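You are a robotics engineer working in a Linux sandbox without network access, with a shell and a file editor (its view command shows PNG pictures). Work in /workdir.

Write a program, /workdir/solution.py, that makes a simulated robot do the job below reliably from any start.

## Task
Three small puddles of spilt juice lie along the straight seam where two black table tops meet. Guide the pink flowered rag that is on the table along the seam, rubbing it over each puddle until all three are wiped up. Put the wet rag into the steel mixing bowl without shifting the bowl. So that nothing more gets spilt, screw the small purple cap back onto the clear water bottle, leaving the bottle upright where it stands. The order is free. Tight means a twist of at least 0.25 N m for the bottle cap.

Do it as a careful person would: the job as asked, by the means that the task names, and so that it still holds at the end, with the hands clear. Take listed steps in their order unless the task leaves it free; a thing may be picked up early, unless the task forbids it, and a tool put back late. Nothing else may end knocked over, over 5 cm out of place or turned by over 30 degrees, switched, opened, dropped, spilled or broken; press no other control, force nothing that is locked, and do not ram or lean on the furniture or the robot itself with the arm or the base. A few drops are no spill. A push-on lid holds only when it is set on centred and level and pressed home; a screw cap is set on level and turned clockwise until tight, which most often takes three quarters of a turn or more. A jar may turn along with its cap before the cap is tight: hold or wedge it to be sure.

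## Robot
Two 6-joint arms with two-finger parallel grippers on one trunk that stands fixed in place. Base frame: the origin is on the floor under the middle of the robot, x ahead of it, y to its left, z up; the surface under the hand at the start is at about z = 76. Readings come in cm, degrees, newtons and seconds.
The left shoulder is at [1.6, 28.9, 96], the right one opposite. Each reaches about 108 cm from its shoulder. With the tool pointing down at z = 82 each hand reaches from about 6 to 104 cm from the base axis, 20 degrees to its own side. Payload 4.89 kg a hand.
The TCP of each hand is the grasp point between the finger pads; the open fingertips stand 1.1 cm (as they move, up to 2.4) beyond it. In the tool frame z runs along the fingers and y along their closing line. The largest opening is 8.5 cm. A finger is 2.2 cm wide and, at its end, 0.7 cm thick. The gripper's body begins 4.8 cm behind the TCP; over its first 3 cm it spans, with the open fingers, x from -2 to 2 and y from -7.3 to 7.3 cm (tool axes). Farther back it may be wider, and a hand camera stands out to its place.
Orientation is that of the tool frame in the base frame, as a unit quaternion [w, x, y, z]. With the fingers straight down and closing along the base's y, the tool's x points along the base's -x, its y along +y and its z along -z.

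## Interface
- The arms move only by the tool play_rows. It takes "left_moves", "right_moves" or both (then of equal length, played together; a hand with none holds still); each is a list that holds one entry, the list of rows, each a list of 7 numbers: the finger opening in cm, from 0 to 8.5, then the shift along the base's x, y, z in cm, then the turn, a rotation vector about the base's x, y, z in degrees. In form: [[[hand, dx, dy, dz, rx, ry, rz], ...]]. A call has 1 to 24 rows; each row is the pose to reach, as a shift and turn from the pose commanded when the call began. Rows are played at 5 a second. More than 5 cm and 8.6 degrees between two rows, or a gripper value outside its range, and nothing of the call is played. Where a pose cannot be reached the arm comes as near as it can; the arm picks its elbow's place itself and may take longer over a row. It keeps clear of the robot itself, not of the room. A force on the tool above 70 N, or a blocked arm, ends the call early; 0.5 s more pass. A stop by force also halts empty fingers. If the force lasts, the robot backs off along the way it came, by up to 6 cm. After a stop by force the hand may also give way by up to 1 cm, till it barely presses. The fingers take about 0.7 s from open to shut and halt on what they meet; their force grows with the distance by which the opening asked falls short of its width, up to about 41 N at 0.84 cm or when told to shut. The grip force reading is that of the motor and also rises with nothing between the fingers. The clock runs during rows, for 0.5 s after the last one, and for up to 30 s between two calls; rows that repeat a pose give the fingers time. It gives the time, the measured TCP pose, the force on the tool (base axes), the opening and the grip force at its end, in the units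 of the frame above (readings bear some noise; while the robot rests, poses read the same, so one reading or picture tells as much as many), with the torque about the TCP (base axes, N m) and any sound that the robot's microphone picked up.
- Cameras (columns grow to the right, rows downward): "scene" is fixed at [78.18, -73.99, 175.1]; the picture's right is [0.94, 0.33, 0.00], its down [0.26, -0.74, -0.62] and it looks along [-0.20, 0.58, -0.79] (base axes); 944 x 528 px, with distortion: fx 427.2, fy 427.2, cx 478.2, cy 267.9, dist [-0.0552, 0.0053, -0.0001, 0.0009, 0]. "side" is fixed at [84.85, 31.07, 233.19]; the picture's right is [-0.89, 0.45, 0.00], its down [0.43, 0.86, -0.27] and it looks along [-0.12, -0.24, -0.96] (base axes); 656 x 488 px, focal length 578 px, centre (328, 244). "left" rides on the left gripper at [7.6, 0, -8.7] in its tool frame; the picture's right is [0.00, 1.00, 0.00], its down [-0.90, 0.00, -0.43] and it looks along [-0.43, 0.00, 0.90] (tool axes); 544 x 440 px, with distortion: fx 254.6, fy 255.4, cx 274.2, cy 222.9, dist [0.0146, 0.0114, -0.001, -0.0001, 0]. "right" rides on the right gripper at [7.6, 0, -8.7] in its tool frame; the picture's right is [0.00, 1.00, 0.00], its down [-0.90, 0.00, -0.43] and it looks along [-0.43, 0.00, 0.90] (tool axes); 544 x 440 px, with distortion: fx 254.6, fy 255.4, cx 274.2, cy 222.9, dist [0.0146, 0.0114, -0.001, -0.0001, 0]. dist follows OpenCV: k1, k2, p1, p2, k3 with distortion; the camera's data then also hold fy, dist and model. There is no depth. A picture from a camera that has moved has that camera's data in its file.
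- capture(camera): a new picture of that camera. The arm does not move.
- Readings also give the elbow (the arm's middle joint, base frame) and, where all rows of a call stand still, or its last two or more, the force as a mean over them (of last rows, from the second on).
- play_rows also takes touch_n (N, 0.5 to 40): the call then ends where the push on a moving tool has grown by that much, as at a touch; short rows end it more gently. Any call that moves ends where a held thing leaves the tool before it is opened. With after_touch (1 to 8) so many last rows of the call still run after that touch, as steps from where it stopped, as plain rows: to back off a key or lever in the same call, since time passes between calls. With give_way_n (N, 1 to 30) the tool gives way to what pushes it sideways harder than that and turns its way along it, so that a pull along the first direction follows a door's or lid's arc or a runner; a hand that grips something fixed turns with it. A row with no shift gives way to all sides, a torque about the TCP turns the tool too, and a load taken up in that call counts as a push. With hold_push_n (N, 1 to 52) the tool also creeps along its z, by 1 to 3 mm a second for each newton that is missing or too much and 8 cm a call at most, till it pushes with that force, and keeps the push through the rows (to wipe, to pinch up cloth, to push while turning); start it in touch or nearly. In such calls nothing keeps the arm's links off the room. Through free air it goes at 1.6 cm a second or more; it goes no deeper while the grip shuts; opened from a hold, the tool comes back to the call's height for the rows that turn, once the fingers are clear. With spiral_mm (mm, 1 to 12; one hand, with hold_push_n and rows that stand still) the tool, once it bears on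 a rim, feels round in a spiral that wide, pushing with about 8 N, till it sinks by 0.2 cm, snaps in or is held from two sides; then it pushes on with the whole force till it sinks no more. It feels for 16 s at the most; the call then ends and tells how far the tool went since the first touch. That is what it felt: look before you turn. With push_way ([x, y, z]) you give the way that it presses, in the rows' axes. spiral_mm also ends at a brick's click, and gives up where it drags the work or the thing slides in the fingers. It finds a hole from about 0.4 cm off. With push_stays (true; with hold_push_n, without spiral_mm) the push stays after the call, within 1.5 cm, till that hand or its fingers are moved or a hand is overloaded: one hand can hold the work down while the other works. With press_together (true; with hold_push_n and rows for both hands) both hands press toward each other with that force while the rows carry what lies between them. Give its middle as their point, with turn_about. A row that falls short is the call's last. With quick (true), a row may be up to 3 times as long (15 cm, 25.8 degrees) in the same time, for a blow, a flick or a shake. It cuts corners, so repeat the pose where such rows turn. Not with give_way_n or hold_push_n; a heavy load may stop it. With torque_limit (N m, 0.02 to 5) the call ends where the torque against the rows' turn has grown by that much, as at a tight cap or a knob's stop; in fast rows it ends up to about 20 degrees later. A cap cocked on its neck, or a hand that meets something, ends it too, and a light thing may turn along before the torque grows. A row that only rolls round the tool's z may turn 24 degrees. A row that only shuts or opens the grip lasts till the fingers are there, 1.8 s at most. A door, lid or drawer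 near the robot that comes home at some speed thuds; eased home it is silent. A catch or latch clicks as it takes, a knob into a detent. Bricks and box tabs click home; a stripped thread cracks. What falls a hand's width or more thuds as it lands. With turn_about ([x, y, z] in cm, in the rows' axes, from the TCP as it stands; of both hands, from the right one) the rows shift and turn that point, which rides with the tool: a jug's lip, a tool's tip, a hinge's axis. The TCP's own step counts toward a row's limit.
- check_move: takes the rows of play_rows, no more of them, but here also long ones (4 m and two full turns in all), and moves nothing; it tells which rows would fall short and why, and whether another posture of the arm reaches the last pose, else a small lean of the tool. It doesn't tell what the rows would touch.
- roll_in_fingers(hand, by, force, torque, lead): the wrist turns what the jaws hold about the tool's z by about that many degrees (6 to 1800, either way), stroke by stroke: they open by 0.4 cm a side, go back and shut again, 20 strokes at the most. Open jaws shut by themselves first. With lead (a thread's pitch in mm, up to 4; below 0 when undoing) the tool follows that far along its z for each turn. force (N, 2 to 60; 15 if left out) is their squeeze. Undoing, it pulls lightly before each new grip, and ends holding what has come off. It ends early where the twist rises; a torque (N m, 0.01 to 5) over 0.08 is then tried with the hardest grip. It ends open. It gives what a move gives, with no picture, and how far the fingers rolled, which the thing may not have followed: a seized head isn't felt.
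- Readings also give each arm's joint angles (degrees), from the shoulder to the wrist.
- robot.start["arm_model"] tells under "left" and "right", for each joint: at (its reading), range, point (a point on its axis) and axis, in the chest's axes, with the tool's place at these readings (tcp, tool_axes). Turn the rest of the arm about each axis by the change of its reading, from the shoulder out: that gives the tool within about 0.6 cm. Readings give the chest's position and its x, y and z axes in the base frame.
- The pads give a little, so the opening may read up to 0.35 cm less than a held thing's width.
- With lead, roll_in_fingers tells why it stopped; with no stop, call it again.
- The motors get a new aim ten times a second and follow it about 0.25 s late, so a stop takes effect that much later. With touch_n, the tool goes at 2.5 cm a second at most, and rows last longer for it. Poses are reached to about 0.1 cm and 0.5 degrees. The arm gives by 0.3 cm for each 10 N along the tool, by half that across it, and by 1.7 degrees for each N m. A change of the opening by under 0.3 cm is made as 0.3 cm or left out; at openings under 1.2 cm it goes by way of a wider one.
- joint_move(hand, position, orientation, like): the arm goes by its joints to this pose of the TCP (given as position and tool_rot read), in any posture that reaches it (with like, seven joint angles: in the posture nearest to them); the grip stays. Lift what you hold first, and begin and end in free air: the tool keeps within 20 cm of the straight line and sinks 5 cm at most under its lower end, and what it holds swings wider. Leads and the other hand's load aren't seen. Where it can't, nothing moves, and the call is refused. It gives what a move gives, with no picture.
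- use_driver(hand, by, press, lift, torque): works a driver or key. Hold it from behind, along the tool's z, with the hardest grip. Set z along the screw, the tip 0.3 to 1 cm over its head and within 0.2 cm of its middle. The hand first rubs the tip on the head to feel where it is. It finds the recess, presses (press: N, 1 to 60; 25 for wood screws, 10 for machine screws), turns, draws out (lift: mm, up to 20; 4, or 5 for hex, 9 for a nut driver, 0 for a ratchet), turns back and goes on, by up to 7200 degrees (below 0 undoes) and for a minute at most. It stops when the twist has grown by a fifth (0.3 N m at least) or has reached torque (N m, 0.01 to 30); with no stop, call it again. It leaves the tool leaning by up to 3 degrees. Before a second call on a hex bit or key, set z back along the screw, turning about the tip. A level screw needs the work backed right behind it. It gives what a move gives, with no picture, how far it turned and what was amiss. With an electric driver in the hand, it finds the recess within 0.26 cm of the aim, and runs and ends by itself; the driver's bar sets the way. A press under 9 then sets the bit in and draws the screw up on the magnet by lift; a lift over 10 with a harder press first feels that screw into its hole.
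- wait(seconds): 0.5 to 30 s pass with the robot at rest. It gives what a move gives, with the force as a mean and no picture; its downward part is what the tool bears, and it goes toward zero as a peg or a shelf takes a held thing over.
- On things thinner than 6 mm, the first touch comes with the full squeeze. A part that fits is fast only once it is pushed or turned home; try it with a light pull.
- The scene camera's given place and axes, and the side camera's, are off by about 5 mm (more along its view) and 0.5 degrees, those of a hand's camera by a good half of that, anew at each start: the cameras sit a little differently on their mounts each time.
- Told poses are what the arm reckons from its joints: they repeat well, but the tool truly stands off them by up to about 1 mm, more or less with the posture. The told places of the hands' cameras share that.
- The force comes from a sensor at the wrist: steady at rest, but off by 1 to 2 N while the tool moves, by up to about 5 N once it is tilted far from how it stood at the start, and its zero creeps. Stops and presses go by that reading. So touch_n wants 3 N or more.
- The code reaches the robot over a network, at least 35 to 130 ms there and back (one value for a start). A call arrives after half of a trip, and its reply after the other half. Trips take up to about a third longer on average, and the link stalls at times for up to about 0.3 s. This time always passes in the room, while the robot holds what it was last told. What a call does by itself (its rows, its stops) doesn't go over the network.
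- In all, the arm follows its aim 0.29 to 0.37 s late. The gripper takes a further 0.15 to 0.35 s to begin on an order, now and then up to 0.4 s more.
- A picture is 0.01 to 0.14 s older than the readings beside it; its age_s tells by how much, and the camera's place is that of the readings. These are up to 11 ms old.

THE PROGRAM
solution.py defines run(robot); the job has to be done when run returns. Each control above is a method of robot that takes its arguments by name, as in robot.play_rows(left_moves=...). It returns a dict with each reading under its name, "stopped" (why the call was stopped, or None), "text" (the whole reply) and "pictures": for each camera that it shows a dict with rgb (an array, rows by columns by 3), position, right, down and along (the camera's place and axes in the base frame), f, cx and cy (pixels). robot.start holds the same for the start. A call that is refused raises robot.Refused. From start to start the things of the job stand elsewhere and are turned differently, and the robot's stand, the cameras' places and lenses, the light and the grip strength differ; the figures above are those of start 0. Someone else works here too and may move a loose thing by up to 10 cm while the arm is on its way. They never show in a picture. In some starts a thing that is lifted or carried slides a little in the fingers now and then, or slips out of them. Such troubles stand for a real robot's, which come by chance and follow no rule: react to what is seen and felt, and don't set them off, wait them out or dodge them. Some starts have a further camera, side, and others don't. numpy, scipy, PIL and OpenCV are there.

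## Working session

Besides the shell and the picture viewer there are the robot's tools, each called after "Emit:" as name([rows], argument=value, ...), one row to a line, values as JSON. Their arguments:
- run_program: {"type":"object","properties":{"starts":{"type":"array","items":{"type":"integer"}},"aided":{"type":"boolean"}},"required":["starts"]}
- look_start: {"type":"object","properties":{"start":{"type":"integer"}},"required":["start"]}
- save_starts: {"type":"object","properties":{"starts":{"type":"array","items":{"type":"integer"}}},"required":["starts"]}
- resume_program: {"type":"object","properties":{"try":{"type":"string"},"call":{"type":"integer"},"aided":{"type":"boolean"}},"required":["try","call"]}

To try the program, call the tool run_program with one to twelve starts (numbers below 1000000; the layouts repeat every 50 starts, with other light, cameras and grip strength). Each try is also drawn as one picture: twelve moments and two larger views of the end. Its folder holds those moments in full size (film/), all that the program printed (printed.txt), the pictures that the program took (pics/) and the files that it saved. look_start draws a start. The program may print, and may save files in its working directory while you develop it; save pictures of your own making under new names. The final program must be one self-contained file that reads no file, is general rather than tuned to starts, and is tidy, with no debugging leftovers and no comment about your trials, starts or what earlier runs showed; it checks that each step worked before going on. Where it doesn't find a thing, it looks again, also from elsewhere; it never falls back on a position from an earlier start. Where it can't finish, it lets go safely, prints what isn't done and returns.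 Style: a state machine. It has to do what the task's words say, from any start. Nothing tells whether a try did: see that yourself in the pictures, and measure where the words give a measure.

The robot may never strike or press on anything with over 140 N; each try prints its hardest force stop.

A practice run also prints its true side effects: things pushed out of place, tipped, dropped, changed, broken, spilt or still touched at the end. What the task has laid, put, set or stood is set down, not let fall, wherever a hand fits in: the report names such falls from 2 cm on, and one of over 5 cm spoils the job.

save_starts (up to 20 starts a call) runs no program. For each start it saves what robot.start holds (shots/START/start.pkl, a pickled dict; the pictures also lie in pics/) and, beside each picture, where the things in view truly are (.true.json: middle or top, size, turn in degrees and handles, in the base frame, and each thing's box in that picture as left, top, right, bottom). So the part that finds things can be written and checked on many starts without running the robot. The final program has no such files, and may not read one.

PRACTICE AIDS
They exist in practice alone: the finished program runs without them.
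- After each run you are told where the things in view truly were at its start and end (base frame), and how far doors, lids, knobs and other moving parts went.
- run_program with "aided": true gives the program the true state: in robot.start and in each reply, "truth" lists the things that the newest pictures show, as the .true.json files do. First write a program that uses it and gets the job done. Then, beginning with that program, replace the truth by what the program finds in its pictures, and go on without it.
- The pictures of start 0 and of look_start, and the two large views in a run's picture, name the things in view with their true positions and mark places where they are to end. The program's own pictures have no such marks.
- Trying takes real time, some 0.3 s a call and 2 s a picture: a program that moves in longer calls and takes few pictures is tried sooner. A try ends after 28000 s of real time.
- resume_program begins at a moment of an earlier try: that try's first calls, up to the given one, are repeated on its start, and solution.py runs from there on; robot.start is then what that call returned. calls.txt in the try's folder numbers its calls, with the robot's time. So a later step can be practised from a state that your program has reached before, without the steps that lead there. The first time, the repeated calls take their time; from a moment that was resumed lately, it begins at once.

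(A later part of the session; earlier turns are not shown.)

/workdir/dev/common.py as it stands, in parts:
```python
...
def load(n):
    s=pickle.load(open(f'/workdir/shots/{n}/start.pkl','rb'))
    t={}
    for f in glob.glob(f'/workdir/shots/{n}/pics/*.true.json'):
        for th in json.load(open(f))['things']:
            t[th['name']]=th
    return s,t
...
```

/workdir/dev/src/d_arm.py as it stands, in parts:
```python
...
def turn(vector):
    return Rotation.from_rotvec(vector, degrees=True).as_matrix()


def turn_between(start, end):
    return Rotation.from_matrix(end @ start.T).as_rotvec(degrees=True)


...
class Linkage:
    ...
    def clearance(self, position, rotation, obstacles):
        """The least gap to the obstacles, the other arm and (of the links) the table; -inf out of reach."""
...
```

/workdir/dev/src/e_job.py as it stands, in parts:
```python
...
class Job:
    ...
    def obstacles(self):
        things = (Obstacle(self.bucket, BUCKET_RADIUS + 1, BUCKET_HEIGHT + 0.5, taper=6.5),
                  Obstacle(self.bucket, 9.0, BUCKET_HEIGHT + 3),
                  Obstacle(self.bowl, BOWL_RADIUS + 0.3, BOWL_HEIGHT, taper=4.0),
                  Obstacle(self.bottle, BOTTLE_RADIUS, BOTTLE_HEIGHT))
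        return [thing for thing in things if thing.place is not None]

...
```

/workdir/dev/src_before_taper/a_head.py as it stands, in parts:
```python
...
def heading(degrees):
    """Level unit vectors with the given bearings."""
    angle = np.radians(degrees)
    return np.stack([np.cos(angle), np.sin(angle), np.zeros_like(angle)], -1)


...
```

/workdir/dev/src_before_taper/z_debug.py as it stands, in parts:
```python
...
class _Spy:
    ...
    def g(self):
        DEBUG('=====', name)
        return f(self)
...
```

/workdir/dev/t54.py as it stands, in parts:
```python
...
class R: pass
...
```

Emit:
run_program(starts=[112,115,121,124,126,133,106,100,128,136,137,138], aided=true)

```text
start 112: the program ran to its end; ended at 287 s after 163 calls; force stops 0; side effects: none; picture: runs/051_start112/film.png
truly, at the start (base frame, cm): spare flowered rag middle [96.3, -42.1, 76.7], its own corners [[97.7, -27.9, 76.1], [90.5, -42.9, 76.2], [94.2, -55.9, 76.2], [99.5, -40.6, 78.5]], 41% lying open; steel mixing bowl middle [58.9, -2.3, 82.2], turned -170.0 degrees; water bottle middle [92.2, 41.1, 87.8], turned 38.0 degrees; bucket lid middle [60.6, 50.3, 103.8], turned 90.0 degrees
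truly, at the end (base frame, cm): spare flowered rag middle [59.2, -2.0, 79.0], its own corners [[58.8, -8.0, 76.6], [59.0, -6.9, 76.5], [62.0, -1.1, 76.5], [60.4, 4.6, 78.9]], 15% lying open; steel mixing bowl middle [58.9, -2.3, 82.2], turned -170.0 degrees; water bottle middle [92.3, 41.0, 87.8], turned 39.0 degrees; bucket lid middle [60.6, 50.3, 103.8], turned 90.0 degrees; birthday candle pack middle [81.7, 20.8, 76.9], turned 90.0 degrees; red bucket middle [60.6, 50.3, 88.8], turned 90.0 degrees
truly, parts that move: carton lid turns from 0 (shut) to 115 (open) degrees: -0 at the start, -0 to -0 on the way, -0 at the end
After 258 degrees the cap withstands a twist of 0.33 N m.
The job is done.

start 115: the program ran to its end; ended at 347 s after 220 calls; force stops 0; side effects: none; picture: runs/051_start115/film.png
truly, at the start (base frame, cm): spare flowered rag middle [96.3, -42.1, 76.7], its own corners [[97.7, -27.9, 76.1], [90.5, -42.9, 76.2], [94.2, -55.9, 76.2], [99.5, -40.6, 78.5]], 41% lying open; steel mixing bowl middle [63.3, 1.3, 82.2], turned -176.0 degrees; water bottle middle [92.2, 41.1, 87.8], turned 38.0 degrees; bucket lid middle [60.6, 50.3, 103.8], turned 90.0 degrees; bottle cap middle [62.0, 22.0, 76.7], turned 90.0 degrees
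truly, at the end (base frame, cm): spare flowered rag middle [63.4, 1.7, 79.0], its own corners [[62.8, -4.1, 76.7], [65.8, -3.3, 76.5], [65.8, 2.5, 76.4], [64.0, 6.9, 76.7]], 14% lying open; steel mixing bowl middle [63.3, 1.3, 82.2], turned -176.0 degrees; water bottle middle [92.5, 41.0, 87.8], turned 37.0 degrees; bucket lid middle [60.6, 50.3, 103.8], turned 90.0 degrees; birthday candle pack middle [81.7, 20.8, 76.9], turned 90.0 degrees; torn wrapper middle [87.1, 11.3, 76.0], its own corners [[89.1, 7.7, 76.0], [87.9, 15.4, 76.0], [85.1, 15.0, 76.1], [86.3, 7.3, 76.0]], 100% lying open; bottle cap middle [92.5, 41.0, 99.2], turned -26.0 degrees; red bucket middle [60.6, 50.3, 88.8], turned 90.0 degrees
truly, parts that move: carton lid turns from 0 (shut) to 115 (open) degrees: -0 at the start, -0 to -0 on the way, -0 at the end
Something slipped out of the fingers at SHIFT_CAP; looking for it.
After 263 degrees the cap withstands a twist of 0.33 N m.
The job is done.

start 121: the program ran to its end; ended at 301 s after 181 calls; force stops 0; side effects: none; picture: runs/051_start121/film.png
truly, at the start (base frame, cm): spare flowered rag middle [96.3, -42.1, 76.7], its own corners [[97.7, -27.9, 76.1], [90.5, -42.9, 76.2], [94.2, -55.9, 76.2], [99.5, -40.6, 78.5]], 41% lying open; steel mixing bowl middle [56.6, -2.1, 82.2], turned -164.0 degrees; water bottle middle [92.2, 41.1, 87.8], turned 38.0 degrees; bucket lid middle [60.6, 50.3, 103.8], turned 90.0 degrees; bottle cap middle [62.0, 22.0, 76.7], turned 90.0 degrees
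truly, at the end (base frame, cm): spare flowered rag middle [54.9, -2.3, 79.1], its own corners [[56.0, -6.1, 76.5], [54.1, -7.7, 77.1], [57.5, -2.0, 76.5], [55.6, 4.4, 78.8]], 15% lying open; steel mixing bowl middle [56.6, -2.1, 82.2], turned -164.0 degrees; water bottle middle [92.0, 41.1, 87.8], turned 37.0 degrees; bucket lid middle [60.6, 50.3, 103.8], turned 90.0 degrees; red bucket middle [60.6, 50.3, 88.8], turned 90.0 degrees
truly, parts that move: carton lid turns from 0 (shut) to 115 (open) degrees: -0 at the start, -0 to -0 on the way, -0 at the end
After 261 degrees the cap withstands a twist of 0.33 N m.
The job is done.

start 124: the program ran to its end; ended at 272 s after 161 calls; force stops 0; side effects: none; picture: runs/051_start124/film.png
truly, at the start (base frame, cm): spare flowered rag middle [91.3, -47.1, 76.7], its own corners [[92.7, -32.9, 76.1], [85.5, -47.9, 76.2], [89.2, -60.9, 76.2], [94.5, -45.6, 78.5]], 41% lying open; steel mixing bowl middle [58.6, -11.6, 82.2], turned 180.0 degrees; water bottle middle [87.2, 36.1, 87.8], turned 38.0 degrees; bucket lid middle [55.6, 45.3, 103.8], turned 90.0 degrees; bottle cap middle [57.0, 17.0, 76.7], turned 90.0 degrees
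truly, at the end (base frame, cm): spare flowered rag middle [58.5, -11.5, 78.8], its own corners [[57.5, -19.5, 79.0], [56.2, -18.8, 79.4], [61.5, -8.2, 76.5], [59.1, -6.4, 78.2]], 16% lying open; steel mixing bowl middle [58.6, -11.6, 82.2], turned 180.0 degrees; water bottle middle [87.3, 35.7, 87.8], turned 39.0 degrees; bucket lid middle [55.6, 45.3, 103.8], turned 90.0 degrees; red bucket middle [55.6, 45.3, 88.8], turned 90.0 degrees; birthday candle pack middle [76.7, 15.8, 76.9], turned 90.0 degrees; torn wrapper middle [82.1, 6.3, 76.0], its own corners [[84.1, 2.7, 76.0], [82.9, 10.4, 76.0], [80.1, 10.0, 76.1], [81.3, 2.3, 76.0]], 100% lying open
truly, parts that move: carton lid turns from 0 (shut) to 115 (open) degrees: -0 at the start, -0 to -0 on the way, -0 at the end; glaze pail handle turns from 0 (shut) to 236 (open) degrees: -0 at the start, -0 to -0 on the way, -0 at the end
After 259 degrees the cap withstands a twist of 0.33 N m.
The job is done.

start 126: the program ran to its end; ended at 378 s after 249 calls; force stops 0; side effects: none; picture: runs/051_start126/film.png
truly, at the start (base frame, cm): spare flowered rag middle [91.3, -47.1, 76.7], its own corners [[92.7, -32.9, 76.1], [85.5, -47.9, 76.2], [89.2, -60.9, 76.2], [94.5, -45.6, 78.5]], 41% lying open; steel mixing bowl middle [60.4, -5.7, 82.2], turned 16.0 degrees; water bottle middle [87.2, 36.1, 87.8], turned 38.0 degrees; bottle cap middle [57.0, 17.0, 76.7], turned 90.0 degrees; bucket lid middle [55.6, 45.3, 103.8], turned 90.0 degrees
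truly, at the end (base frame, cm): spare flowered rag middle [59.4, -5.6, 78.9], its own corners [[56.3, -11.8, 78.3], [59.2, -13.5, 79.6], [62.0, -5.2, 76.5], [59.1, 0.3, 78.5]], 15% lying open; steel mixing bowl middle [60.4, -5.7, 82.2], turned 16.0 degrees; water bottle middle [87.2, 35.9, 87.8], turned 37.0 degrees; bucket lid middle [55.3, 45.7, 103.8], turned 90.0 degrees; birthday candle pack middle [76.7, 15.8, 76.9], turned 90.0 degrees; red bucket middle [55.3, 45.7, 88.8], turned 90.0 degrees; torn wrapper middle [82.1, 6.3, 76.0], its own corners [[84.1, 2.7, 76.0], [82.9, 10.4, 76.0], [80.1, 10.0, 76.1], [81.3, 2.3, 76.0]], 100% lying open; bottle cap middle [87.2, 35.9, 99.2], turned -78.0 degrees
truly, parts that move: carton lid turns from 0 (shut) to 115 (open) degrees: -0 at the start, -0 to -0 on the way, -0 at the end; glaze pail handle turns from 0 (shut) to 236 (open) degrees: -0 at the start, -0 to -0 on the way, -0 at the end
Something slipped out of the fingers at SHIFT_CAP; looking for it.
Something slipped out of the fingers at SHIFT_CAP; looking for it.
Something slipped out of the fingers at ROLL_CAP; looking for it.
After 258 degrees the cap withstands a twist of 0.33 N m.
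The job is done.

start 133: the program ran to its end; ended at 256 s after 151 calls; force stops 0; side effects: none; picture: runs/051_start133/film.png
truly, at the start (base frame, cm): spare flowered rag middle [86.3, -42.1, 76.7], its own corners [[87.7, -27.9, 76.1], [80.5, -42.9, 76.2], [84.2, -55.9, 76.2], [89.5, -40.6, 78.5]], 41% lying open; steel mixing bowl middle [49.4, -2.8, 82.2], turned -10.0 degrees; water bottle middle [82.2, 41.1, 87.8], turned 38.0 degrees; bucket lid middle [50.6, 50.3, 103.8], turned 90.0 degrees; bottle cap middle [52.0, 22.0, 76.7], turned 90.0 degrees
truly, at the end (base frame, cm): spare flowered rag middle [47.9, -2.1, 78.9], its own corners [[44.0, -6.5, 77.6], [44.6, -8.4, 78.9], [50.2, -3.4, 76.4], [50.5, 3.3, 79.6]], 14% lying open; steel mixing bowl middle [49.4, -2.8, 82.2], turned -10.0 degrees; water bottle middle [82.3, 41.1, 87.8], turned 38.0 degrees; bucket lid middle [50.6, 50.3, 103.8], turned 90.0 degrees; red bucket middle [50.6, 50.3, 88.8], turned 90.0 degrees; birthday candle pack middle [71.7, 20.9, 76.9], turned 90.0 degrees
truly, parts that move: carton lid turns from 0 (shut) to 115 (open) degrees: -0 at the start, -0 to -0 on the way, -0 at the end
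After 262 degrees the cap withstands a twist of 0.33 N m.
The job is done.

start 106: the program ran to its end; ended at 274 s after 153 calls; force stops 0; side effects: none; picture: runs/051_start106/film.png
truly, at the start (base frame, cm): spare flowered rag middle [96.3, -42.1, 76.7], its own corners [[97.7, -27.9, 76.1], [90.5, -42.9, 76.2], [94.2, -55.9, 76.2], [99.5, -40.6, 78.5]], 41% lying open; steel mixing bowl middle [66.6, 0.6, 82.2], turned -171.0 degrees; water bottle middle [92.2, 41.1, 87.8], turned 38.0 degrees; bucket lid middle [60.6, 50.3, 103.8], turned 90.0 degrees
truly, at the end (base frame, cm): spare flowered rag middle [66.4, 1.7, 78.9], its own corners [[66.7, -4.8, 76.4], [60.8, -4.2, 78.7], [70.2, 1.7, 76.5], [66.9, 6.5, 77.5]], 16% lying open; steel mixing bowl middle [66.6, 0.6, 82.2], turned -171.0 degrees; water bottle middle [92.5, 41.0, 87.8], turned 40.0 degrees; bucket lid middle [60.6, 50.3, 103.8], turned 90.0 degrees; birthday candle pack middle [81.7, 20.8, 76.9], turned 90.0 degrees; torn wrapper middle [87.1, 11.3, 76.0], its own corners [[89.1, 7.7, 76.0], [87.9, 15.4, 76.0], [85.1, 15.0, 76.1], [86.3, 7.3, 76.0]], 100% lying open; bottle cap middle [92.5, 41.0, 99.2], turned -78.0 degrees; red bucket middle [60.6, 50.3, 88.8], turned 90.0 degrees
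truly, parts that move: carton lid turns from 0 (shut) to 115 (open) degrees: -0 at the start, -0 to -0 on the way, -0 at the end; glaze pail handle turns from 0 (shut) to 236 (open) degrees: -0 at the start, -0 to -0 on the way, -0 at the end
After 259 degrees the cap withstands a twist of 0.33 N m.
The job is done.

start 100: the program ran to its end; ended at 398 s after 238 calls; force stops 0; side effects: none; picture: runs/051_start100/film.png
truly, at the start (base frame, cm): spare flowered rag middle [91.3, -47.1, 76.7], its own corners [[92.7, -32.9, 76.1], [85.5, -47.9, 76.2], [89.2, -60.9, 76.2], [94.5, -45.6, 78.5]], 41% lying open; steel mixing bowl middle [60.2, -11.1, 82.2], turned -50.0 degrees; water bottle middle [87.2, 36.1, 87.8], turned 38.0 degrees; bucket lid middle [55.6, 45.3, 103.8], turned 90.0 degrees
truly, at the end (base frame, cm): spare flowered rag middle [60.6, -10.9, 78.7], its own corners [[58.2, -15.8, 76.5], [60.9, -19.7, 80.3], [62.4, -11.0, 76.5], [61.2, -6.2, 76.4]], 16% lying open; steel mixing bowl middle [60.2, -11.1, 82.2], turned -50.0 degrees; water bottle middle [87.4, 36.0, 87.8], turned 40.0 degrees; bucket lid middle [55.6, 45.3, 103.8], turned 90.0 degrees; red bucket middle [55.6, 45.3, 88.8], turned 90.0 degrees; birthday candle pack middle [76.7, 15.8, 76.9], turned 90.0 degrees; torn wrapper middle [82.1, 6.3, 76.0], its own corners [[84.1, 2.7, 76.0], [82.9, 10.4, 76.0], [80.1, 10.0, 76.1], [81.3, 2.3, 76.0]], 100% lying open
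truly, parts that move: carton lid turns from 0 (shut) to 115 (open) degrees: -0 at the start, -0 to -0 on the way, -0 at the end
Something slipped out of the fingers at SHIFT_CAP; looking for it.
After 260 degrees the cap withstands a twist of 0.33 N m.
The job is done.

start 128: the program ran to its end; ended at 269 s after 155 calls; force stops 0; side effects: none; picture: runs/051_start128/film.png
truly, at the start (base frame, cm): spare flowered rag middle [96.3, -42.1, 76.7], its own corners [[97.7, -27.9, 76.1], [90.5, -42.9, 76.2], [94.2, -55.9, 76.2], [99.5, -40.6, 78.5]], 41% lying open; steel mixing bowl middle [59.2, -1.2, 82.2], turned 164.0 degrees; water bottle middle [92.2, 41.1, 87.8], turned 38.0 degrees; bucket lid middle [60.6, 50.3, 103.8], turned 90.0 degrees
truly, at the end (base frame, cm): spare flowered rag middle [59.0, -0.6, 78.7], its own corners [[57.7, -6.9, 76.9], [57.4, -6.7, 76.8], [60.8, 2.1, 76.5], [58.3, 6.3, 79.0]], 15% lying open; steel mixing bowl middle [59.2, -1.2, 82.2], turned 164.0 degrees; water bottle middle [92.2, 41.1, 87.8], turned 39.0 degrees; bucket lid middle [60.6, 50.3, 103.8], turned 90.0 degrees; birthday candle pack middle [81.7, 20.9, 76.9], turned 90.0 degrees; red bucket middle [60.6, 50.3, 88.8], turned 90.0 degrees
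truly, parts that move: carton lid turns from 0 (shut) to 115 (open) degrees: -0 at the start, -0 to -0 on the way, -0 at the end
After 260 degrees the cap withstands a twist of 0.33 N m.
The job is done.

start 136: the program ran to its end; ended at 263 s after 151 calls; force stops 0; side effects: none; picture: runs/051_start136/film.png
truly, at the start (base frame, cm): spare flowered rag middle [91.3, -47.1, 76.7], its own corners [[92.7, -32.9, 76.1], [85.5, -47.9, 76.2], [89.2, -60.9, 76.2], [94.5, -45.6, 78.5]], 41% lying open; steel mixing bowl middle [62.7, -9.4, 82.2], turned -85.0 degrees; water bottle middle [87.2, 36.1, 87.8], turned 38.0 degrees; bottle cap middle [57.0, 17.0, 76.7], turned 90.0 degrees; bucket lid middle [55.6, 45.3, 103.8], turned 90.0 degrees
truly, at the end (base frame, cm): spare flowered rag middle [62.7, -9.6, 78.8], its own corners [[58.5, -14.1, 77.3], [57.2, -14.0, 78.2], [67.0, -6.6, 76.4], [63.9, -4.3, 76.5]], 14% lying open; steel mixing bowl middle [62.7, -9.4, 82.2], turned -85.0 degrees; water bottle middle [87.4, 36.1, 87.8], turned 40.0 degrees; bucket lid middle [55.6, 45.3, 103.8], turned 90.0 degrees; red bucket middle [55.6, 45.3, 88.8], turned 90.0 degrees; birthday candle pack middle [76.7, 15.9, 76.9], turned 90.0 degrees; torn wrapper middle [82.1, 6.3, 76.0], its own corners [[84.1, 2.7, 76.0], [82.9, 10.4, 76.0], [80.1, 10.0, 76.1], [81.3, 2.3, 76.0]], 100% lying open
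truly, parts that move: carton lid turns from 0 (shut) to 115 (open) degrees: -0 at the start, -0 to -0 on the way, -0 at the end; glaze pail handle turns from 0 (shut) to 236 (open) degrees: -0 at the start, -0 to -0 on the way, -0 at the end
After 259 degrees the cap withstands a twist of 0.33 N m.
The job is done.

start 137: the program ran to its end; ended at 267 s after 155 calls; force stops 0; side effects: none; picture: runs/051_start137/film.png
truly, at the start (base frame, cm): spare flowered rag middle [96.3, -42.1, 76.7], its own corners [[97.7, -27.9, 76.1], [90.5, -42.9, 76.2], [94.2, -55.9, 76.2], [99.5, -40.6, 78.5]], 41% lying open; steel mixing bowl middle [53.1, -3.7, 82.2], turned 83.0 degrees; water bottle middle [92.2, 41.1, 87.8], turned 38.0 degrees; bucket lid middle [60.6, 50.3, 103.8], turned 90.0 degrees
truly, at the end (base frame, cm): spare flowered rag middle [51.5, -2.7, 78.8], its own corners [[52.1, -7.9, 76.5], [52.0, -10.2, 77.9], [54.4, -2.6, 76.5], [50.3, 0.6, 76.9]], 14% lying open; steel mixing bowl middle [53.1, -3.7, 82.2], turned 83.0 degrees; water bottle middle [92.3, 41.0, 87.8], turned 37.0 degrees; bucket lid middle [60.6, 50.3, 103.8], turned 90.0 degrees; red bucket middle [60.6, 50.3, 88.8], turned 90.0 degrees
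truly, parts that move: carton lid turns from 0 (shut) to 115 (open) degrees: -0 at the start, -0 to -0 on the way, -0 at the end
After 259 degrees the cap withstands a twist of 0.33 N m.
The job is done.

start 138: the program ran to its end; ended at 268 s after 159 calls; force stops 0; side effects: none; picture: runs/051_start138/film.png
truly, at the start (base frame, cm): spare flowered rag middle [91.3, -37.1, 76.7], its own corners [[92.7, -22.9, 76.1], [85.5, -37.9, 76.2], [89.2, -50.9, 76.2], [94.5, -35.6, 78.5]], 41% lying open; steel mixing bowl middle [51.5, 1.1, 82.2], turned 20.0 degrees; water bottle middle [87.2, 46.1, 87.8], turned 38.0 degrees
truly, at the end (base frame, cm): spare flowered rag middle [50.8, 2.0, 78.6], its own corners [[50.0, -5.5, 77.8], [47.5, -5.2, 78.8], [53.4, 4.7, 76.5], [53.8, 5.7, 77.2]], 16% lying open; steel mixing bowl middle [51.5, 1.1, 82.2], turned 20.0 degrees; water bottle middle [87.2, 45.9, 87.8], turned 37.0 degrees; bucket lid middle [55.6, 55.3, 103.8], turned 90.0 degrees; red bucket middle [55.6, 55.3, 88.8], turned 90.0 degrees
truly, parts that move: carton lid turns from 0 (shut) to 115 (open) degrees: -0 at the start, -0 to -0 on the way, -0 at the end; glaze pail handle turns from 0 (shut) to 236 (open) degrees: -0 at the start, -0 to -0 on the way, -0 at the end
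After 260 degrees the cap withstands a twist of 0.33 N m.
The job is done.
```

```bash
cd /workdir && for s in 126 100 115; do d=runs/051_start$s; echo; echo $d; grep -E "=====|^shift|^roll|^upturned|table felt|bottle cap|STOP|short by|routes" $d/log.txt | sed -E "s/.*\('bottle cap', ([^)]*)\).*/cap \1/; s/^\[([0-9]+)\].*-> (\[[^]]*\]).*STOP stopped in row [0-9]+ .[a-z]+ hand.: (.{20}).*/STOP\1 \2 \3/" | grep -v 'the force on the too\|routes \[3.0\]' | uniq | cut -c1-90 | tr '\n' '|' | sed 's/=====/\n/g' | sed '/seat_cap/,$d'; done; grep -c peck runs/051_*/log.txt | sed 's/.*start//' | tr '\n' ' '
```

```text
runs/051_start126

 survey|
 find_bottle|
 find_cap|
 shift_cap|cap [57.0, 17.0, 76.7], 90.0, 0|upturned [3.29 3.31] 0.0|cap [57.0, 17.0, 76.7], 90.0, 0|upturned [3.3 3.2] 0.0|shift right [56.943 16.915] -45.00000000000001 [45.  9.] 0|table felt -0.03999999999999204|routes [2.5, 3.0]|STOP25 [56.98, 16.89, 89.01] the held thing left |
 find_bottle|cap [56.4, 15.8, 77.6], 148.0, 90|
 find_cap|cap [56.4, 15.8, 77.6], 148.0, 90|
 shift_cap|cap [56.4, 15.8, 77.6], 148.0, 90|upturned [1.84 3.45] 0.04|cap [56.4, 15.8, 77.6], 148.0, 90|shift right [56.656 15.375] -45.00000000000001 [51. 17.] 1|table felt -0.060000000000002274|STOP50 [50.98, 16.97, 82.0] the held thing left |
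 find_bottle|cap [52.2, 19.5, 76.7], -55.0, 180|
 find_cap|cap [52.2, 19.5, 76.7], -55.0, 180|
 shift_cap|cap [52.2, 19.5, 76.7], -55.0, 180|upturned [3.26 3.36] 0.19|cap [52.2, 19.5, 76.7], -55.0, 180|shift right [52.247 19.519] -0.0 [53. 21.] 2|table felt -0.030000000000001137|
 roll_cap|roll right [53. 21.] -30 2|table felt -0.03689894323753151|routes [2.4, 0.9, 0.2, 0.8, 0.1, 2.3, 2.7]|STOP92 [53.67, 20.37, 112.61] the held thing left |
 find_bottle|cap [39.5, 36.5, 76.7], 150.0, 0|
 find_cap|cap [39.5, 36.5, 76.7], 150.0, 0|
 shift_cap|routes [-4.5, -5.0, -13.5, -9.0, -2.1, -2.6, -3.2, -2.6]|[106] 132.8 r 6x[5.2, 1.81, 25.01, -4.8, -1.59, -32.25, 24.04]  -> [37.38, 32.7, 103.58] y|[107] 133.6 r 1x[5.2, 0.29, 2.8, -0.58, 0.09, -3.62, 2.62]  -> [37.37, 32.68, 103.57] yaw |cap [39.5, 36.5, 76.7], 150.0, 0|upturned [3.4 3.5] -0.0|cap [39.5, 36.5, 76.7], 150.0, 0|upturned [3.71 3.15] 0.02|shift right [39.535 36.588] 29.999999999999996 [39. 27.] 0|table felt -0.0398688891086465|
 take_cap|cap [39.0, 26.8, 76.7], 150.0, 0|upturned [3.25 3.35] 0.0|cap [39.0, 26.8, 76.7], 150.0, 0|upturned [3.1  3.45] 0.02|table felt -0.009999999999990905|cap [39.1, 26.8, 76.7], 150.0, 0|routes [-5.4, -4.5, -2.9, 2.1, 3.0]|
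 aim_cap|routes [0.7, 2.7]|cap [87.5, 32.9, 101.5], 143.0, 1|cap [87.3, 36.5, 101.9], 72.0, 1|cap [87.3, 36.4, 102.1], 116.0, 0|cap [87.4, 36.4, 102.1], 167.0, 0|cap [87.3, 36.4, 102.1], -148.0, 1|

runs/051_start100

 survey|
 find_bottle|
 find_cap|
 shift_cap|cap [57.0, 17.0, 76.7], 90.0, 0|upturned [3.43 3.41] 0.01|cap [57.0, 17.0, 76.7], 90.0, 0|upturned [3.2 3.6] 0.01|shift right [57.036 16.856] -0.0 [47.  9.] 0|table felt -0.03999999999999204|STOP24 [48.94, 10.56, 82.01] the held thing left |
 find_bottle|cap [48.9, 16.3, 76.7], 74.0, 180|
 find_cap|cap [48.9, 16.3, 76.7], 74.0, 180|
 shift_cap|cap [48.9, 16.3, 76.7], 74.0, 180|upturned [3.42 3.31] 0.15|cap [48.9, 16.3, 76.7], 74.0, 180|upturned [3.2  3.65] 0.51|shift right [48.966 16.188] -0.0 [49. 17.] 2|table felt -0.01999999999999602|
 roll_cap|roll right [49. 17.] 0 2|cap [49.2, 17.1, 76.7], 78.0, 180|table felt -0.026898943237540607|
 roll_cap|roll right [49. 17.] 0 1|cap [49.0, 17.4, 77.6], 90.0, 90|table felt -0.006898943237544586|
 find_cap|cap [49.2, 18.0, 76.7], 88.0, 0|
 shift_cap|cap [49.2, 18.0, 76.7], 88.0, 0|upturned [3.4 3.4] 0.01|cap [49.2, 18.0, 76.7], 88.0, 0|upturned [3.2 3.6] -0.0|shift right [49.302 17.858] -0.0 [47.  9.] 0|table felt 0.0|
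 take_cap|cap [47.0, 9.0, 76.7], 89.0, 0|upturned [3.3 3.3] 0.0|cap [47.0, 9.0, 76.7], 89.0, 0|upturned [3.15 3.56] 0.0|table felt 0.030000000000001137|cap [47.1, 8.6, 76.7], 89.0, 0|
 aim_cap|routes [1.4, 3.0]|cap [87.6, 32.5, 101.2], 142.0, 0|cap [87.4, 36.6, 101.2], 72.0, 0|cap [87.3, 36.6, 101.2], 117.0, 0|cap [87.4, 36.6, 101.1], 167.0, 0|cap [87.4, 36.6, 101.2], -148.0, 0|

runs/051_start115

 survey|
 find_bottle|
 find_cap|
 shift_cap|cap [62.0, 22.0, 76.7], 90.0, 0|upturned [3.35 3.3 ] 0.0|cap [62.0, 22.0, 76.7], 90.0, 0|upturned [3.18 3.61] 0.01|shift right [61.979 21.859] -59.99999999999999 [51. 19.] 0|table felt -0.009999999999990905|routes [2.3, 3.0]|STOP24 [62.01, 21.8, 89.0] the held thing left |
 find_bottle|cap [61.0, 23.7, 76.7], 96.0, 0|
 find_cap|
 shift_cap|cap [61.0, 23.7, 76.7], 96.0, 0|upturned [3.34 3.38] -0.0|cap [61.0, 23.7, 76.7], 96.0, 0|upturned [3.15 3.64] -0.0|shift right [60.964 23.528] -45.00000000000001 [51. 19.] 0|table felt -0.009999999999990905|routes [2.6]|
 take_cap|cap [50.9, 19.0, 76.7], 140.0, 0|upturned [3.29 3.38] 0.0|cap [50.9, 19.0, 76.7], 140.0, 0|upturned [3.24 3.69] 0.0|table felt -0.04999999999999716|cap [50.9, 18.8, 76.7], 140.0, 0|
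 aim_cap|routes [1.4, 3.0]|cap [92.6, 37.9, 101.2], -167.0, 2|cap [92.6, 41.6, 101.2], 123.0, 1|cap [92.6, 41.5, 101.3], 168.0, 1|cap [92.6, 41.6, 101.3], -142.0, 2|cap [92.7, 41.5, 101.2], -97.0, 2|
100/log.txt:1 106/log.txt:1 112/log.txt:2 115/log.txt:5 121/log.txt:4 124/log.txt:3 126/log.txt:1 128/log.txt:1 133/log.txt:1 136/log.txt:1 137/log.txt:1 138/log.txt:1 
```

```bash
cd /workdir && awk '/^\[101\]/,/^\[140\]/' runs/051_start126/log.txt | grep -v label | sed -E 's/capture ([a-z]+) .*/capture \1/' | cut -c1-330
```

```text
[101] capture right
[102] capture scene
[103] capture side
===== shift_cap
routes [3.0]
[104] 128.6 l 12x[8.5, -48.49, 20.5, 11.96, 3.69, 2.29, -89.88]  -> [38.0, 42.02, 123.89] yaw 0.1 lean [0.1, 0.0] F [0.4, 0.2, -0.3] T [0.0, 0.08, 0.01] w 8.51 g 0.1 
routes [-4.5, -5.0, -13.5, -9.0, -2.1, -2.6, -3.2, -2.6]
[105] 130.9 r 6x[5.2, -17.89, -9.85, -4.78, -12.25, -29.73, 23.81]  -> [35.86, 10.49, 107.8] yaw 6.3 lean [-20.4, 9.1] F [0.6, -1.2, 0.7] T [0.16, 0.03, -0.06] w 5.24 g 0.1 
[106] 132.8 r 6x[5.2, 1.81, 25.01, -4.8, -1.59, -32.25, 24.04]  -> [37.38, 32.7, 103.58] yaw 27.1 lean [5.2, 4.6] F [0.4, 0.5, 0.1] T [-0.08, 0.06, 0.0] w 5.24 g 0.1  right hand out of reach, approached as far as the arm can: row 6 (row 6: the arm would meet the other arm; short by 2.9 cm and 5.0 degrees)
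[107] 133.6 r 1x[5.2, 0.29, 2.8, -0.58, 0.09, -3.62, 2.62]  -> [37.37, 32.68, 103.57] yaw 27.1 lean [5.3, 4.7] F [0.3, 0.2, 0.4] T [-0.04, 0.04, 0.0] w 5.24 g 0.2  right hand out of reach, approached as far as the arm can: row 1 (row 1: the arm would meet the other arm; short by 2.9 cm and 4.0 degrees)
[108] capture right
[109] capture scene
cap seen [39.473 36.544] [array([39.686, 36.6  ])]
upturned [3.4 3.5] -0.0
[110] 135.6 r 5x[5.2, 1.26, 3.31, -19.68, -0.05, -3.54, 2.61]  -> [38.55, 35.99, 83.88] yaw 29.9 lean [8.4, 4.8] F [-0.3, 0.1, 0.9] T [-0.03, -0.03, -0.01] w 5.24 g 0.1 
[111] capture right
cap seen [39.686 36.6  ] [array([39.535, 36.588])]
upturned [3.71 3.15] 0.02
shift right [39.535 36.588] 29.999999999999996 [39. 27.] 0
[112] 137.7 r 3x[5.2, 0.82, 0.5, -2.67, 0.12, -0.23, 0.11] {'touch_n': 6} -> [39.43, 36.5, 81.23] yaw 29.9 lean [8.6, 5.3] F [0.2, 0.4, 0.3] T [-0.06, 0.02, -0.01] w 5.24 g 0.0 
[113] 139.3 r 5x[5.2, -0.06, -0.01, -2.27, 0.0, 0.0, 0.0] {'touch_n': 3} -> [39.42, 36.5, 79.0] yaw 29.9 lean [8.6, 5.3] F [0.1, 0.1, 0.7] T [-0.02, 0.02, 0.0] w 5.24 g 0.0 
[114] 141.1 r 10x[5.2, -0.05, -0.01, -1.99, 0.0, 0.0, 0.0] {'touch_n': 3} -> [39.41, 36.51, 78.17] yaw 29.9 lean [8.6, 5.3] F [-0.8, -0.3, 1.4] T [-0.02, -0.08, -0.01] w 5.24 g 0.4 STOP stopped in row 6 (right hand): the force on the tool changed by as much as was asked; the commanded pose now l
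table felt -0.0398688891086465
[115] 142.0 r 1x[5.2, 0.0, 0.0, 0.42, 0.0, 0.0, 0.0]  -> [39.42, 36.48, 78.58] yaw 29.9 lean [8.6, 5.3] F [-0.1, 0.3, 0.3] T [-0.06, -0.03, -0.02] w 5.24 g 0.1 
[116] 144.0 r 4x[0.0, 0.0, 0.0, 0.0, 0.0, 0.0, 0.0]  -> [39.42, 36.47, 78.59] yaw 29.9 lean [8.6, 5.3] F [-0.2, 0.2, 0.8] T [-0.03, -0.05, -0.02] w 3.08 g 35.4 
[117] 145.0 r 2x[0.0, -1.69, -0.92, 3.41, -0.3, 0.02, 0.06]  -> [37.75, 35.56, 81.92] yaw 30.5 lean [8.8, 4.9] F [0.0, 0.1, -0.3] T [-0.01, 0.0, 0.0] w 3.08 g 35.8 
routes [3.0]
[118] 146.3 r 3x[0.0, 1.08, -8.66, 0.08, 0.16, 0.27, -0.48]  -> [38.78, 26.87, 82.04] yaw 29.9 lean [8.5, 5.0] F [-0.2, 0.4, 0.2] T [-0.06, -0.02, -0.02] w 3.08 g 36.0 
[119] 147.1 r 1x[0.0, 0.05, 0.03, -1.43, -0.02, -0.14, 0.08]  -> [38.82, 26.95, 80.64] yaw 29.9 lean [8.4, 4.9] F [0.0, -0.3, 0.2] T [0.04, 0.0, 0.0] w 3.08 g 35.9 
[120] 149.9 r 15x[0.0, 0.01, -0.05, -3.53, 0.0, 0.0, 0.0] {'touch_n': 3} -> [38.85, 26.88, 78.58] yaw 29.9 lean [8.5, 5.0] F [0.3, 0.3, 1.3] T [-0.04, 0.06, 0.01] w 3.08 g 36.6 STOP stopped in row 11 (right hand): the force on the tool changed by as much as was asked; the commanded pose now 
[121] 151.9 r 4x[5.2, 0.0, 0.0, 0.0, 0.0, 0.0, 0.0]  -> [38.85, 26.88, 78.58] yaw 29.9 lean [8.5, 5.0] F [0.3, 0.2, 1.0] T [-0.04, 0.04, 0.01] w 5.21 g 0.1 
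[122] 152.9 r 2x[5.2, 0.0, 0.0, 6.0, 0.0, 0.0, 0.0]  -> [38.85, 26.84, 84.69] yaw 29.9 lean [8.5, 5.0] F [-0.1, 0.2, -0.3] T [-0.03, -0.02, -0.02] w 5.21 g 0.1 
===== take_cap
routes [3.0]
[123] 154.8 r 6x[5.2, 0.0, 0.0, 23.31, 0.0, 0.0, 0.0]  -> [38.84, 26.84, 107.9] yaw 29.9 lean [8.5, 5.0] F [-0.4, 0.2, 0.4] T [-0.04, -0.05, -0.02] w 5.21 g 0.0 
[124] 158.8 r 16x[5.2, -0.85, -68.84, 16.1, -2.67, 9.64, -29.84]  -> [37.97, -41.97, 123.93] yaw -0.1 lean [-0.0, -0.1] F [-0.1, -0.2, 0.0] T [0.02, 0.0, 0.0] w 5.21 g 0.0 
routes [3.0]
[125] 160.6 l 6x[5.2, 0.98, -14.99, -20.96, 0.0, 0.0, -0.11]  -> [38.95, 27.02, 103.0] yaw 0.1 lean [-0.1, 0.2] F [-0.3, 1.1, 0.2] T [-0.16, -0.01, 0.01] w 5.24 g 0.0 
[126] capture left
[127] capture scene
cap seen [39. 27.] [array([39.25 , 26.788])]
upturned [3.25 3.35] 0.0
[128] 162.5 l 5x[5.2, 0.3, -0.23, -19.0, -0.23, -0.11, -0.11]  -> [39.23, 26.72, 84.05] yaw 0.1 lean [-0.1, -0.0] F [0.0, 1.0, 0.2] T [-0.14, 0.03, 0.02] w 5.24 g 0.0 
[129] capture left
cap seen [39.25  26.788] [array([39.041, 26.834])]
upturned [3.1  3.45] 0.02
[130] 164.5 l 4x[5.2, -0.19, 0.11, -3.0, 0.0, -0.11, -0.11] {'touch_n': 6} -> [39.11, 26.92, 81.03] yaw -0.3 lean [0.3, -0.3] F [0.0, 0.8, 0.2] T [-0.12, 0.0, 0.03] w 5.24 g 0.1 
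[131] 166.1 l 5x[5.2, -0.07, -0.09, -2.23, 0.0, 0.0, 0.0] {'touch_n': 3} -> [39.01, 26.84, 78.75] yaw -0.5 lean [0.3, -0.3] F [0.0, 0.8, 0.2] T [-0.13, 0.01, 0.01] w 5.24 g 0.0 
[132] 167.9 l 10x[5.2, 0.03, -0.01, -1.9, 0.0, 0.0, 0.0] {'touch_n': 3} -> [39.05, 26.8, 78.04] yaw -0.5 lean [0.3, -0.2] F [-0.1, 0.5, 0.5] T [-0.11, -0.04, 0.0] w 5.24 g 0.1 STOP stopped in row 6 (left hand): the force on the tool changed by as much as was asked; the commanded pose now li
table felt -0.009999999999990905
[133] 168.8 l 1x[5.2, 0.0, 0.0, 0.42, 0.0, 0.0, 0.0]  -> [39.03, 26.81, 78.46] yaw -0.3 lean [0.5, -0.3] F [-0.1, 0.5, -0.6] T [-0.08, -0.02, 0.0] w 5.24 g 0.1 
[134] 170.8 l 4x[0.0, 0.0, 0.0, 0.0, 0.0, 0.0, 0.0]  -> [39.04, 26.81, 78.47] yaw -0.3 lean [0.3, -0.3] F [0.1, 0.9, -0.5] T [-0.13, 0.01, 0.0] w 3.04 g 36.1 
[135] 172.7 l 4x[4.2, 0.0, 0.0, 0.0, 0.0, 0.0, 0.0]  -> [39.04, 26.81, 78.47] yaw -0.3 lean [0.3, -0.3] F [0.0, 0.8, -0.7] T [-0.11, -0.01, 0.0] w 4.24 g 0.1 
[136] 175.7 l 12x[4.2, 0.01, -0.01, 0.0, 0.0, 0.54, 90.34]  -> [39.05, 26.81, 78.48] yaw 90.4 lean [0.1, 0.1] F [0.2, 0.9, -0.4] T [-0.14, 0.05, 0.02] w 4.24 g 0.0 
[137] 177.5 l 4x[0.0, 0.0, 0.0, 0.0, 0.0, 0.0, 0.0]  -> [39.05, 26.81, 78.48] yaw 90.4 lean [0.1, 0.1] F [0.2, 1.0, -0.1] T [-0.14, 0.03, 0.01] w 3.08 g 36.4 
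[138] capture left
[139] 179.0 l 3x[0.0, 0.0, 0.0, 4.0, 0.0, 0.0, 0.0]  -> [39.04, 26.81, 82.42] yaw 90.4 lean [-0.1, 0.1] F [-0.4, 0.5, -0.5] T [-0.07, -0.04, 0.01] w 3.08 g 35.8 
routes [-5.4, -4.5, -2.9, 2.1, 3.0]
[140] 181.7 l 10x[0.0, 0.0, 0.0, 31.58, 0.0, 0.0, 0.0]  -> [38.98, 26.79, 113.99] yaw 90.4 lean [-0.1, 0.1] F [-0.2, 0.5, -0.5] T [-0.09, -0.03, 0.0] w 3.08 g 35.4 
```

View /workdir/runs/051_start126/film.png

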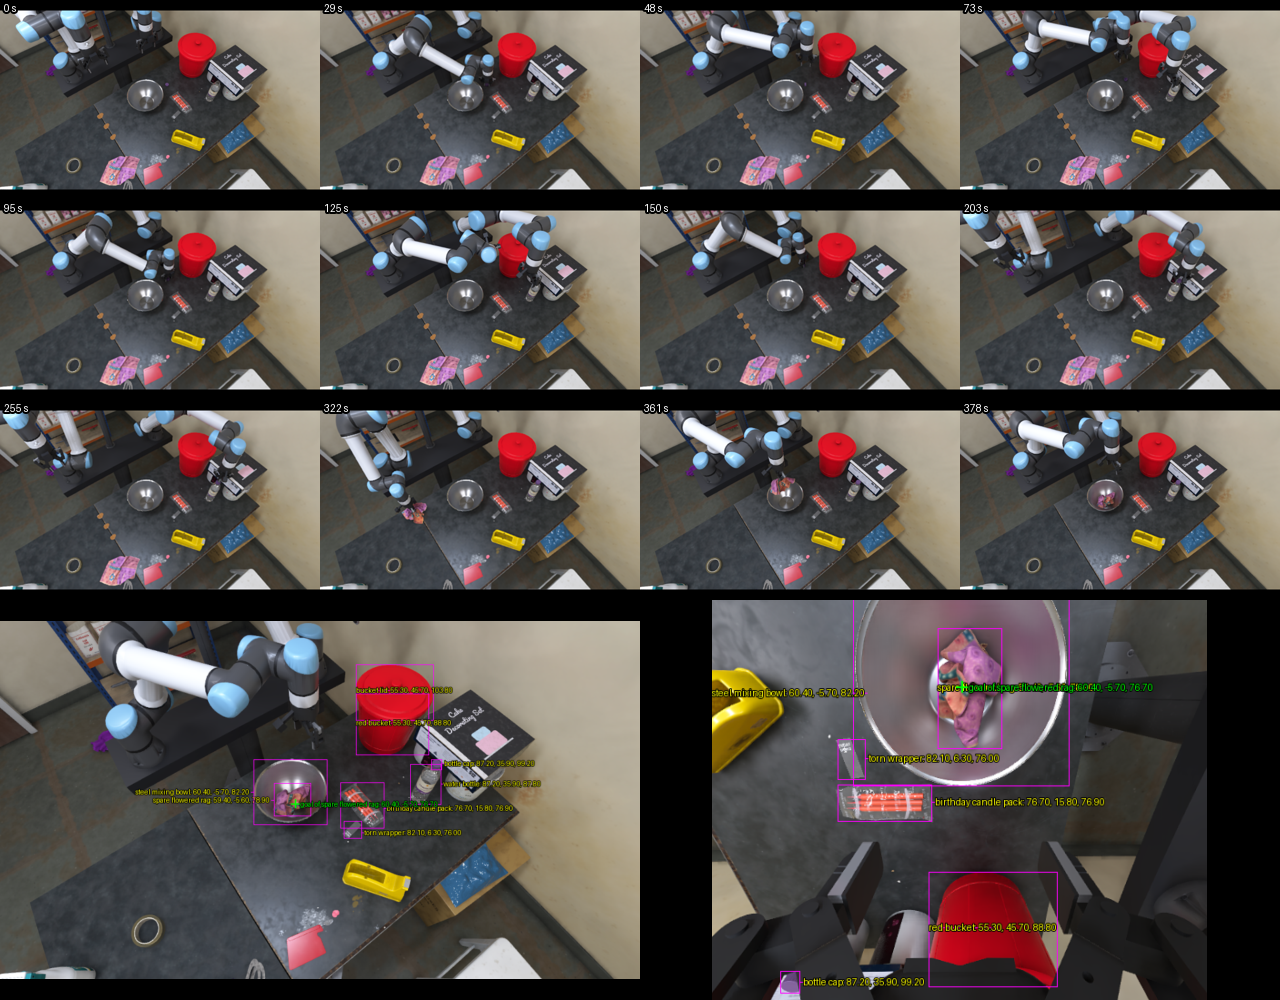

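```bash
cd /workdir/dev && ls ../runs/051_start126/pics | sed 's/.*_//' | sort | uniq -c; cat > t57.py <<'F'
from t54 import *
def moves(d):
    out=[]
    for l in open(d+'/log.txt'):
        m=re.match(r'\[(\d+)\] [\d.]+ ([lr]) \d+x.*-> \[([^\]]*)\] yaw (\S+) lean \[([^\]]*)\]',l)
        if m:
            p=np.array(eval('['+m[3]+']')); yaw=float(m[4]); z2=np.radians(eval('['+m[5]+']'))
            z=np.r_[z2,-np.sqrt(max(1-z2@z2,0))]
            h=-S.heading(yaw); x=np.r_[h[:2],-(h[:2]@z[:2])/z[2]]; x/=np.linalg.norm(x)
            out.append((int(m[1]),m[2],p,np.c_[x,np.cross(z,x),z]))
    return out
def check(d,thr=1.5):
    n=int(d.split('start')[-1]); r=R(); r.start,T=load(n%50); j=S.Job(r)
    sh=np.array(T['water bottle']['centre'][:2])-[87.2,41.1]
    j.bucket=sh+[55.6,50.3]; j.bowl=np.array(T['steel mixing bowl']['centre'][:2])
    last={}; res=[]
    for k,h,p,Rm in moves(d):
        arm=j.left if h=='l' else j.right
        arm.linkage.neighbour=np.array([[999,999,999,1.]])
        if h in last and (np.linalg.norm(p-last[h][0])>1.5 or np.linalg.norm(S.turn_between(last[h][1],Rm))>5):
            p0,R0=last[h]; rv=S.turn_between(R0,Rm); g=[]
            for o in (j.obstacles[:2],j.obstacles[2:3]):
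                gs=[arm.linkage.clearance(p0+t*(p-p0),S.turn(t*rv)@R0,o) for t in np.linspace(0,1,7)]
                g.append(min([x for x in gs if np.isfinite(x)],default=9))
            if g[0]<thr or (g[1]<thr and np.linalg.norm(p[:2]-j.bowl)>4 and np.linalg.norm(p0[:2]-j.bowl)>4): res.append((k,h,np.round(p0).tolist(),np.round(p).tolist(),np.round(g,1).tolist()))
        last[h]=p,Rm
    return os.path.basename(d),res
if __name__=='__main__':
    from multiprocessing import Pool
    with Pool(2) as p:
        for n,res in p.imap(check,sorted(glob.glob('/workdir/runs/'+sys.argv[1]))):
            print(n)
            for r in res: print('   ',*r)
F
python3 t57.py '051_*'
```

```text
     27 left.json
     27 left.png
     24 right.json
     24 right.png
     21 scene.json
     21 scene.png
      9 side.json
      9 side.png
051_start100
051_start106
051_start112
051_start115
    76 l [51.0, 19.0, 78.0] [51.0, 19.0, 82.0] [3.0, 1.4]
    77 l [51.0, 19.0, 82.0] [51.0, 19.0, 89.0] [3.7, 1.4]
051_start121
051_start124
051_start126
    142 l [71.0, 33.0, 114.0] [71.0, 33.0, 89.0] [-1.7, 14.5]
    143 l [71.0, 33.0, 89.0] [71.0, 33.0, 108.0] [-1.7, 14.5]
051_start128
051_start133
051_start136
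051_start137
051_start138
```

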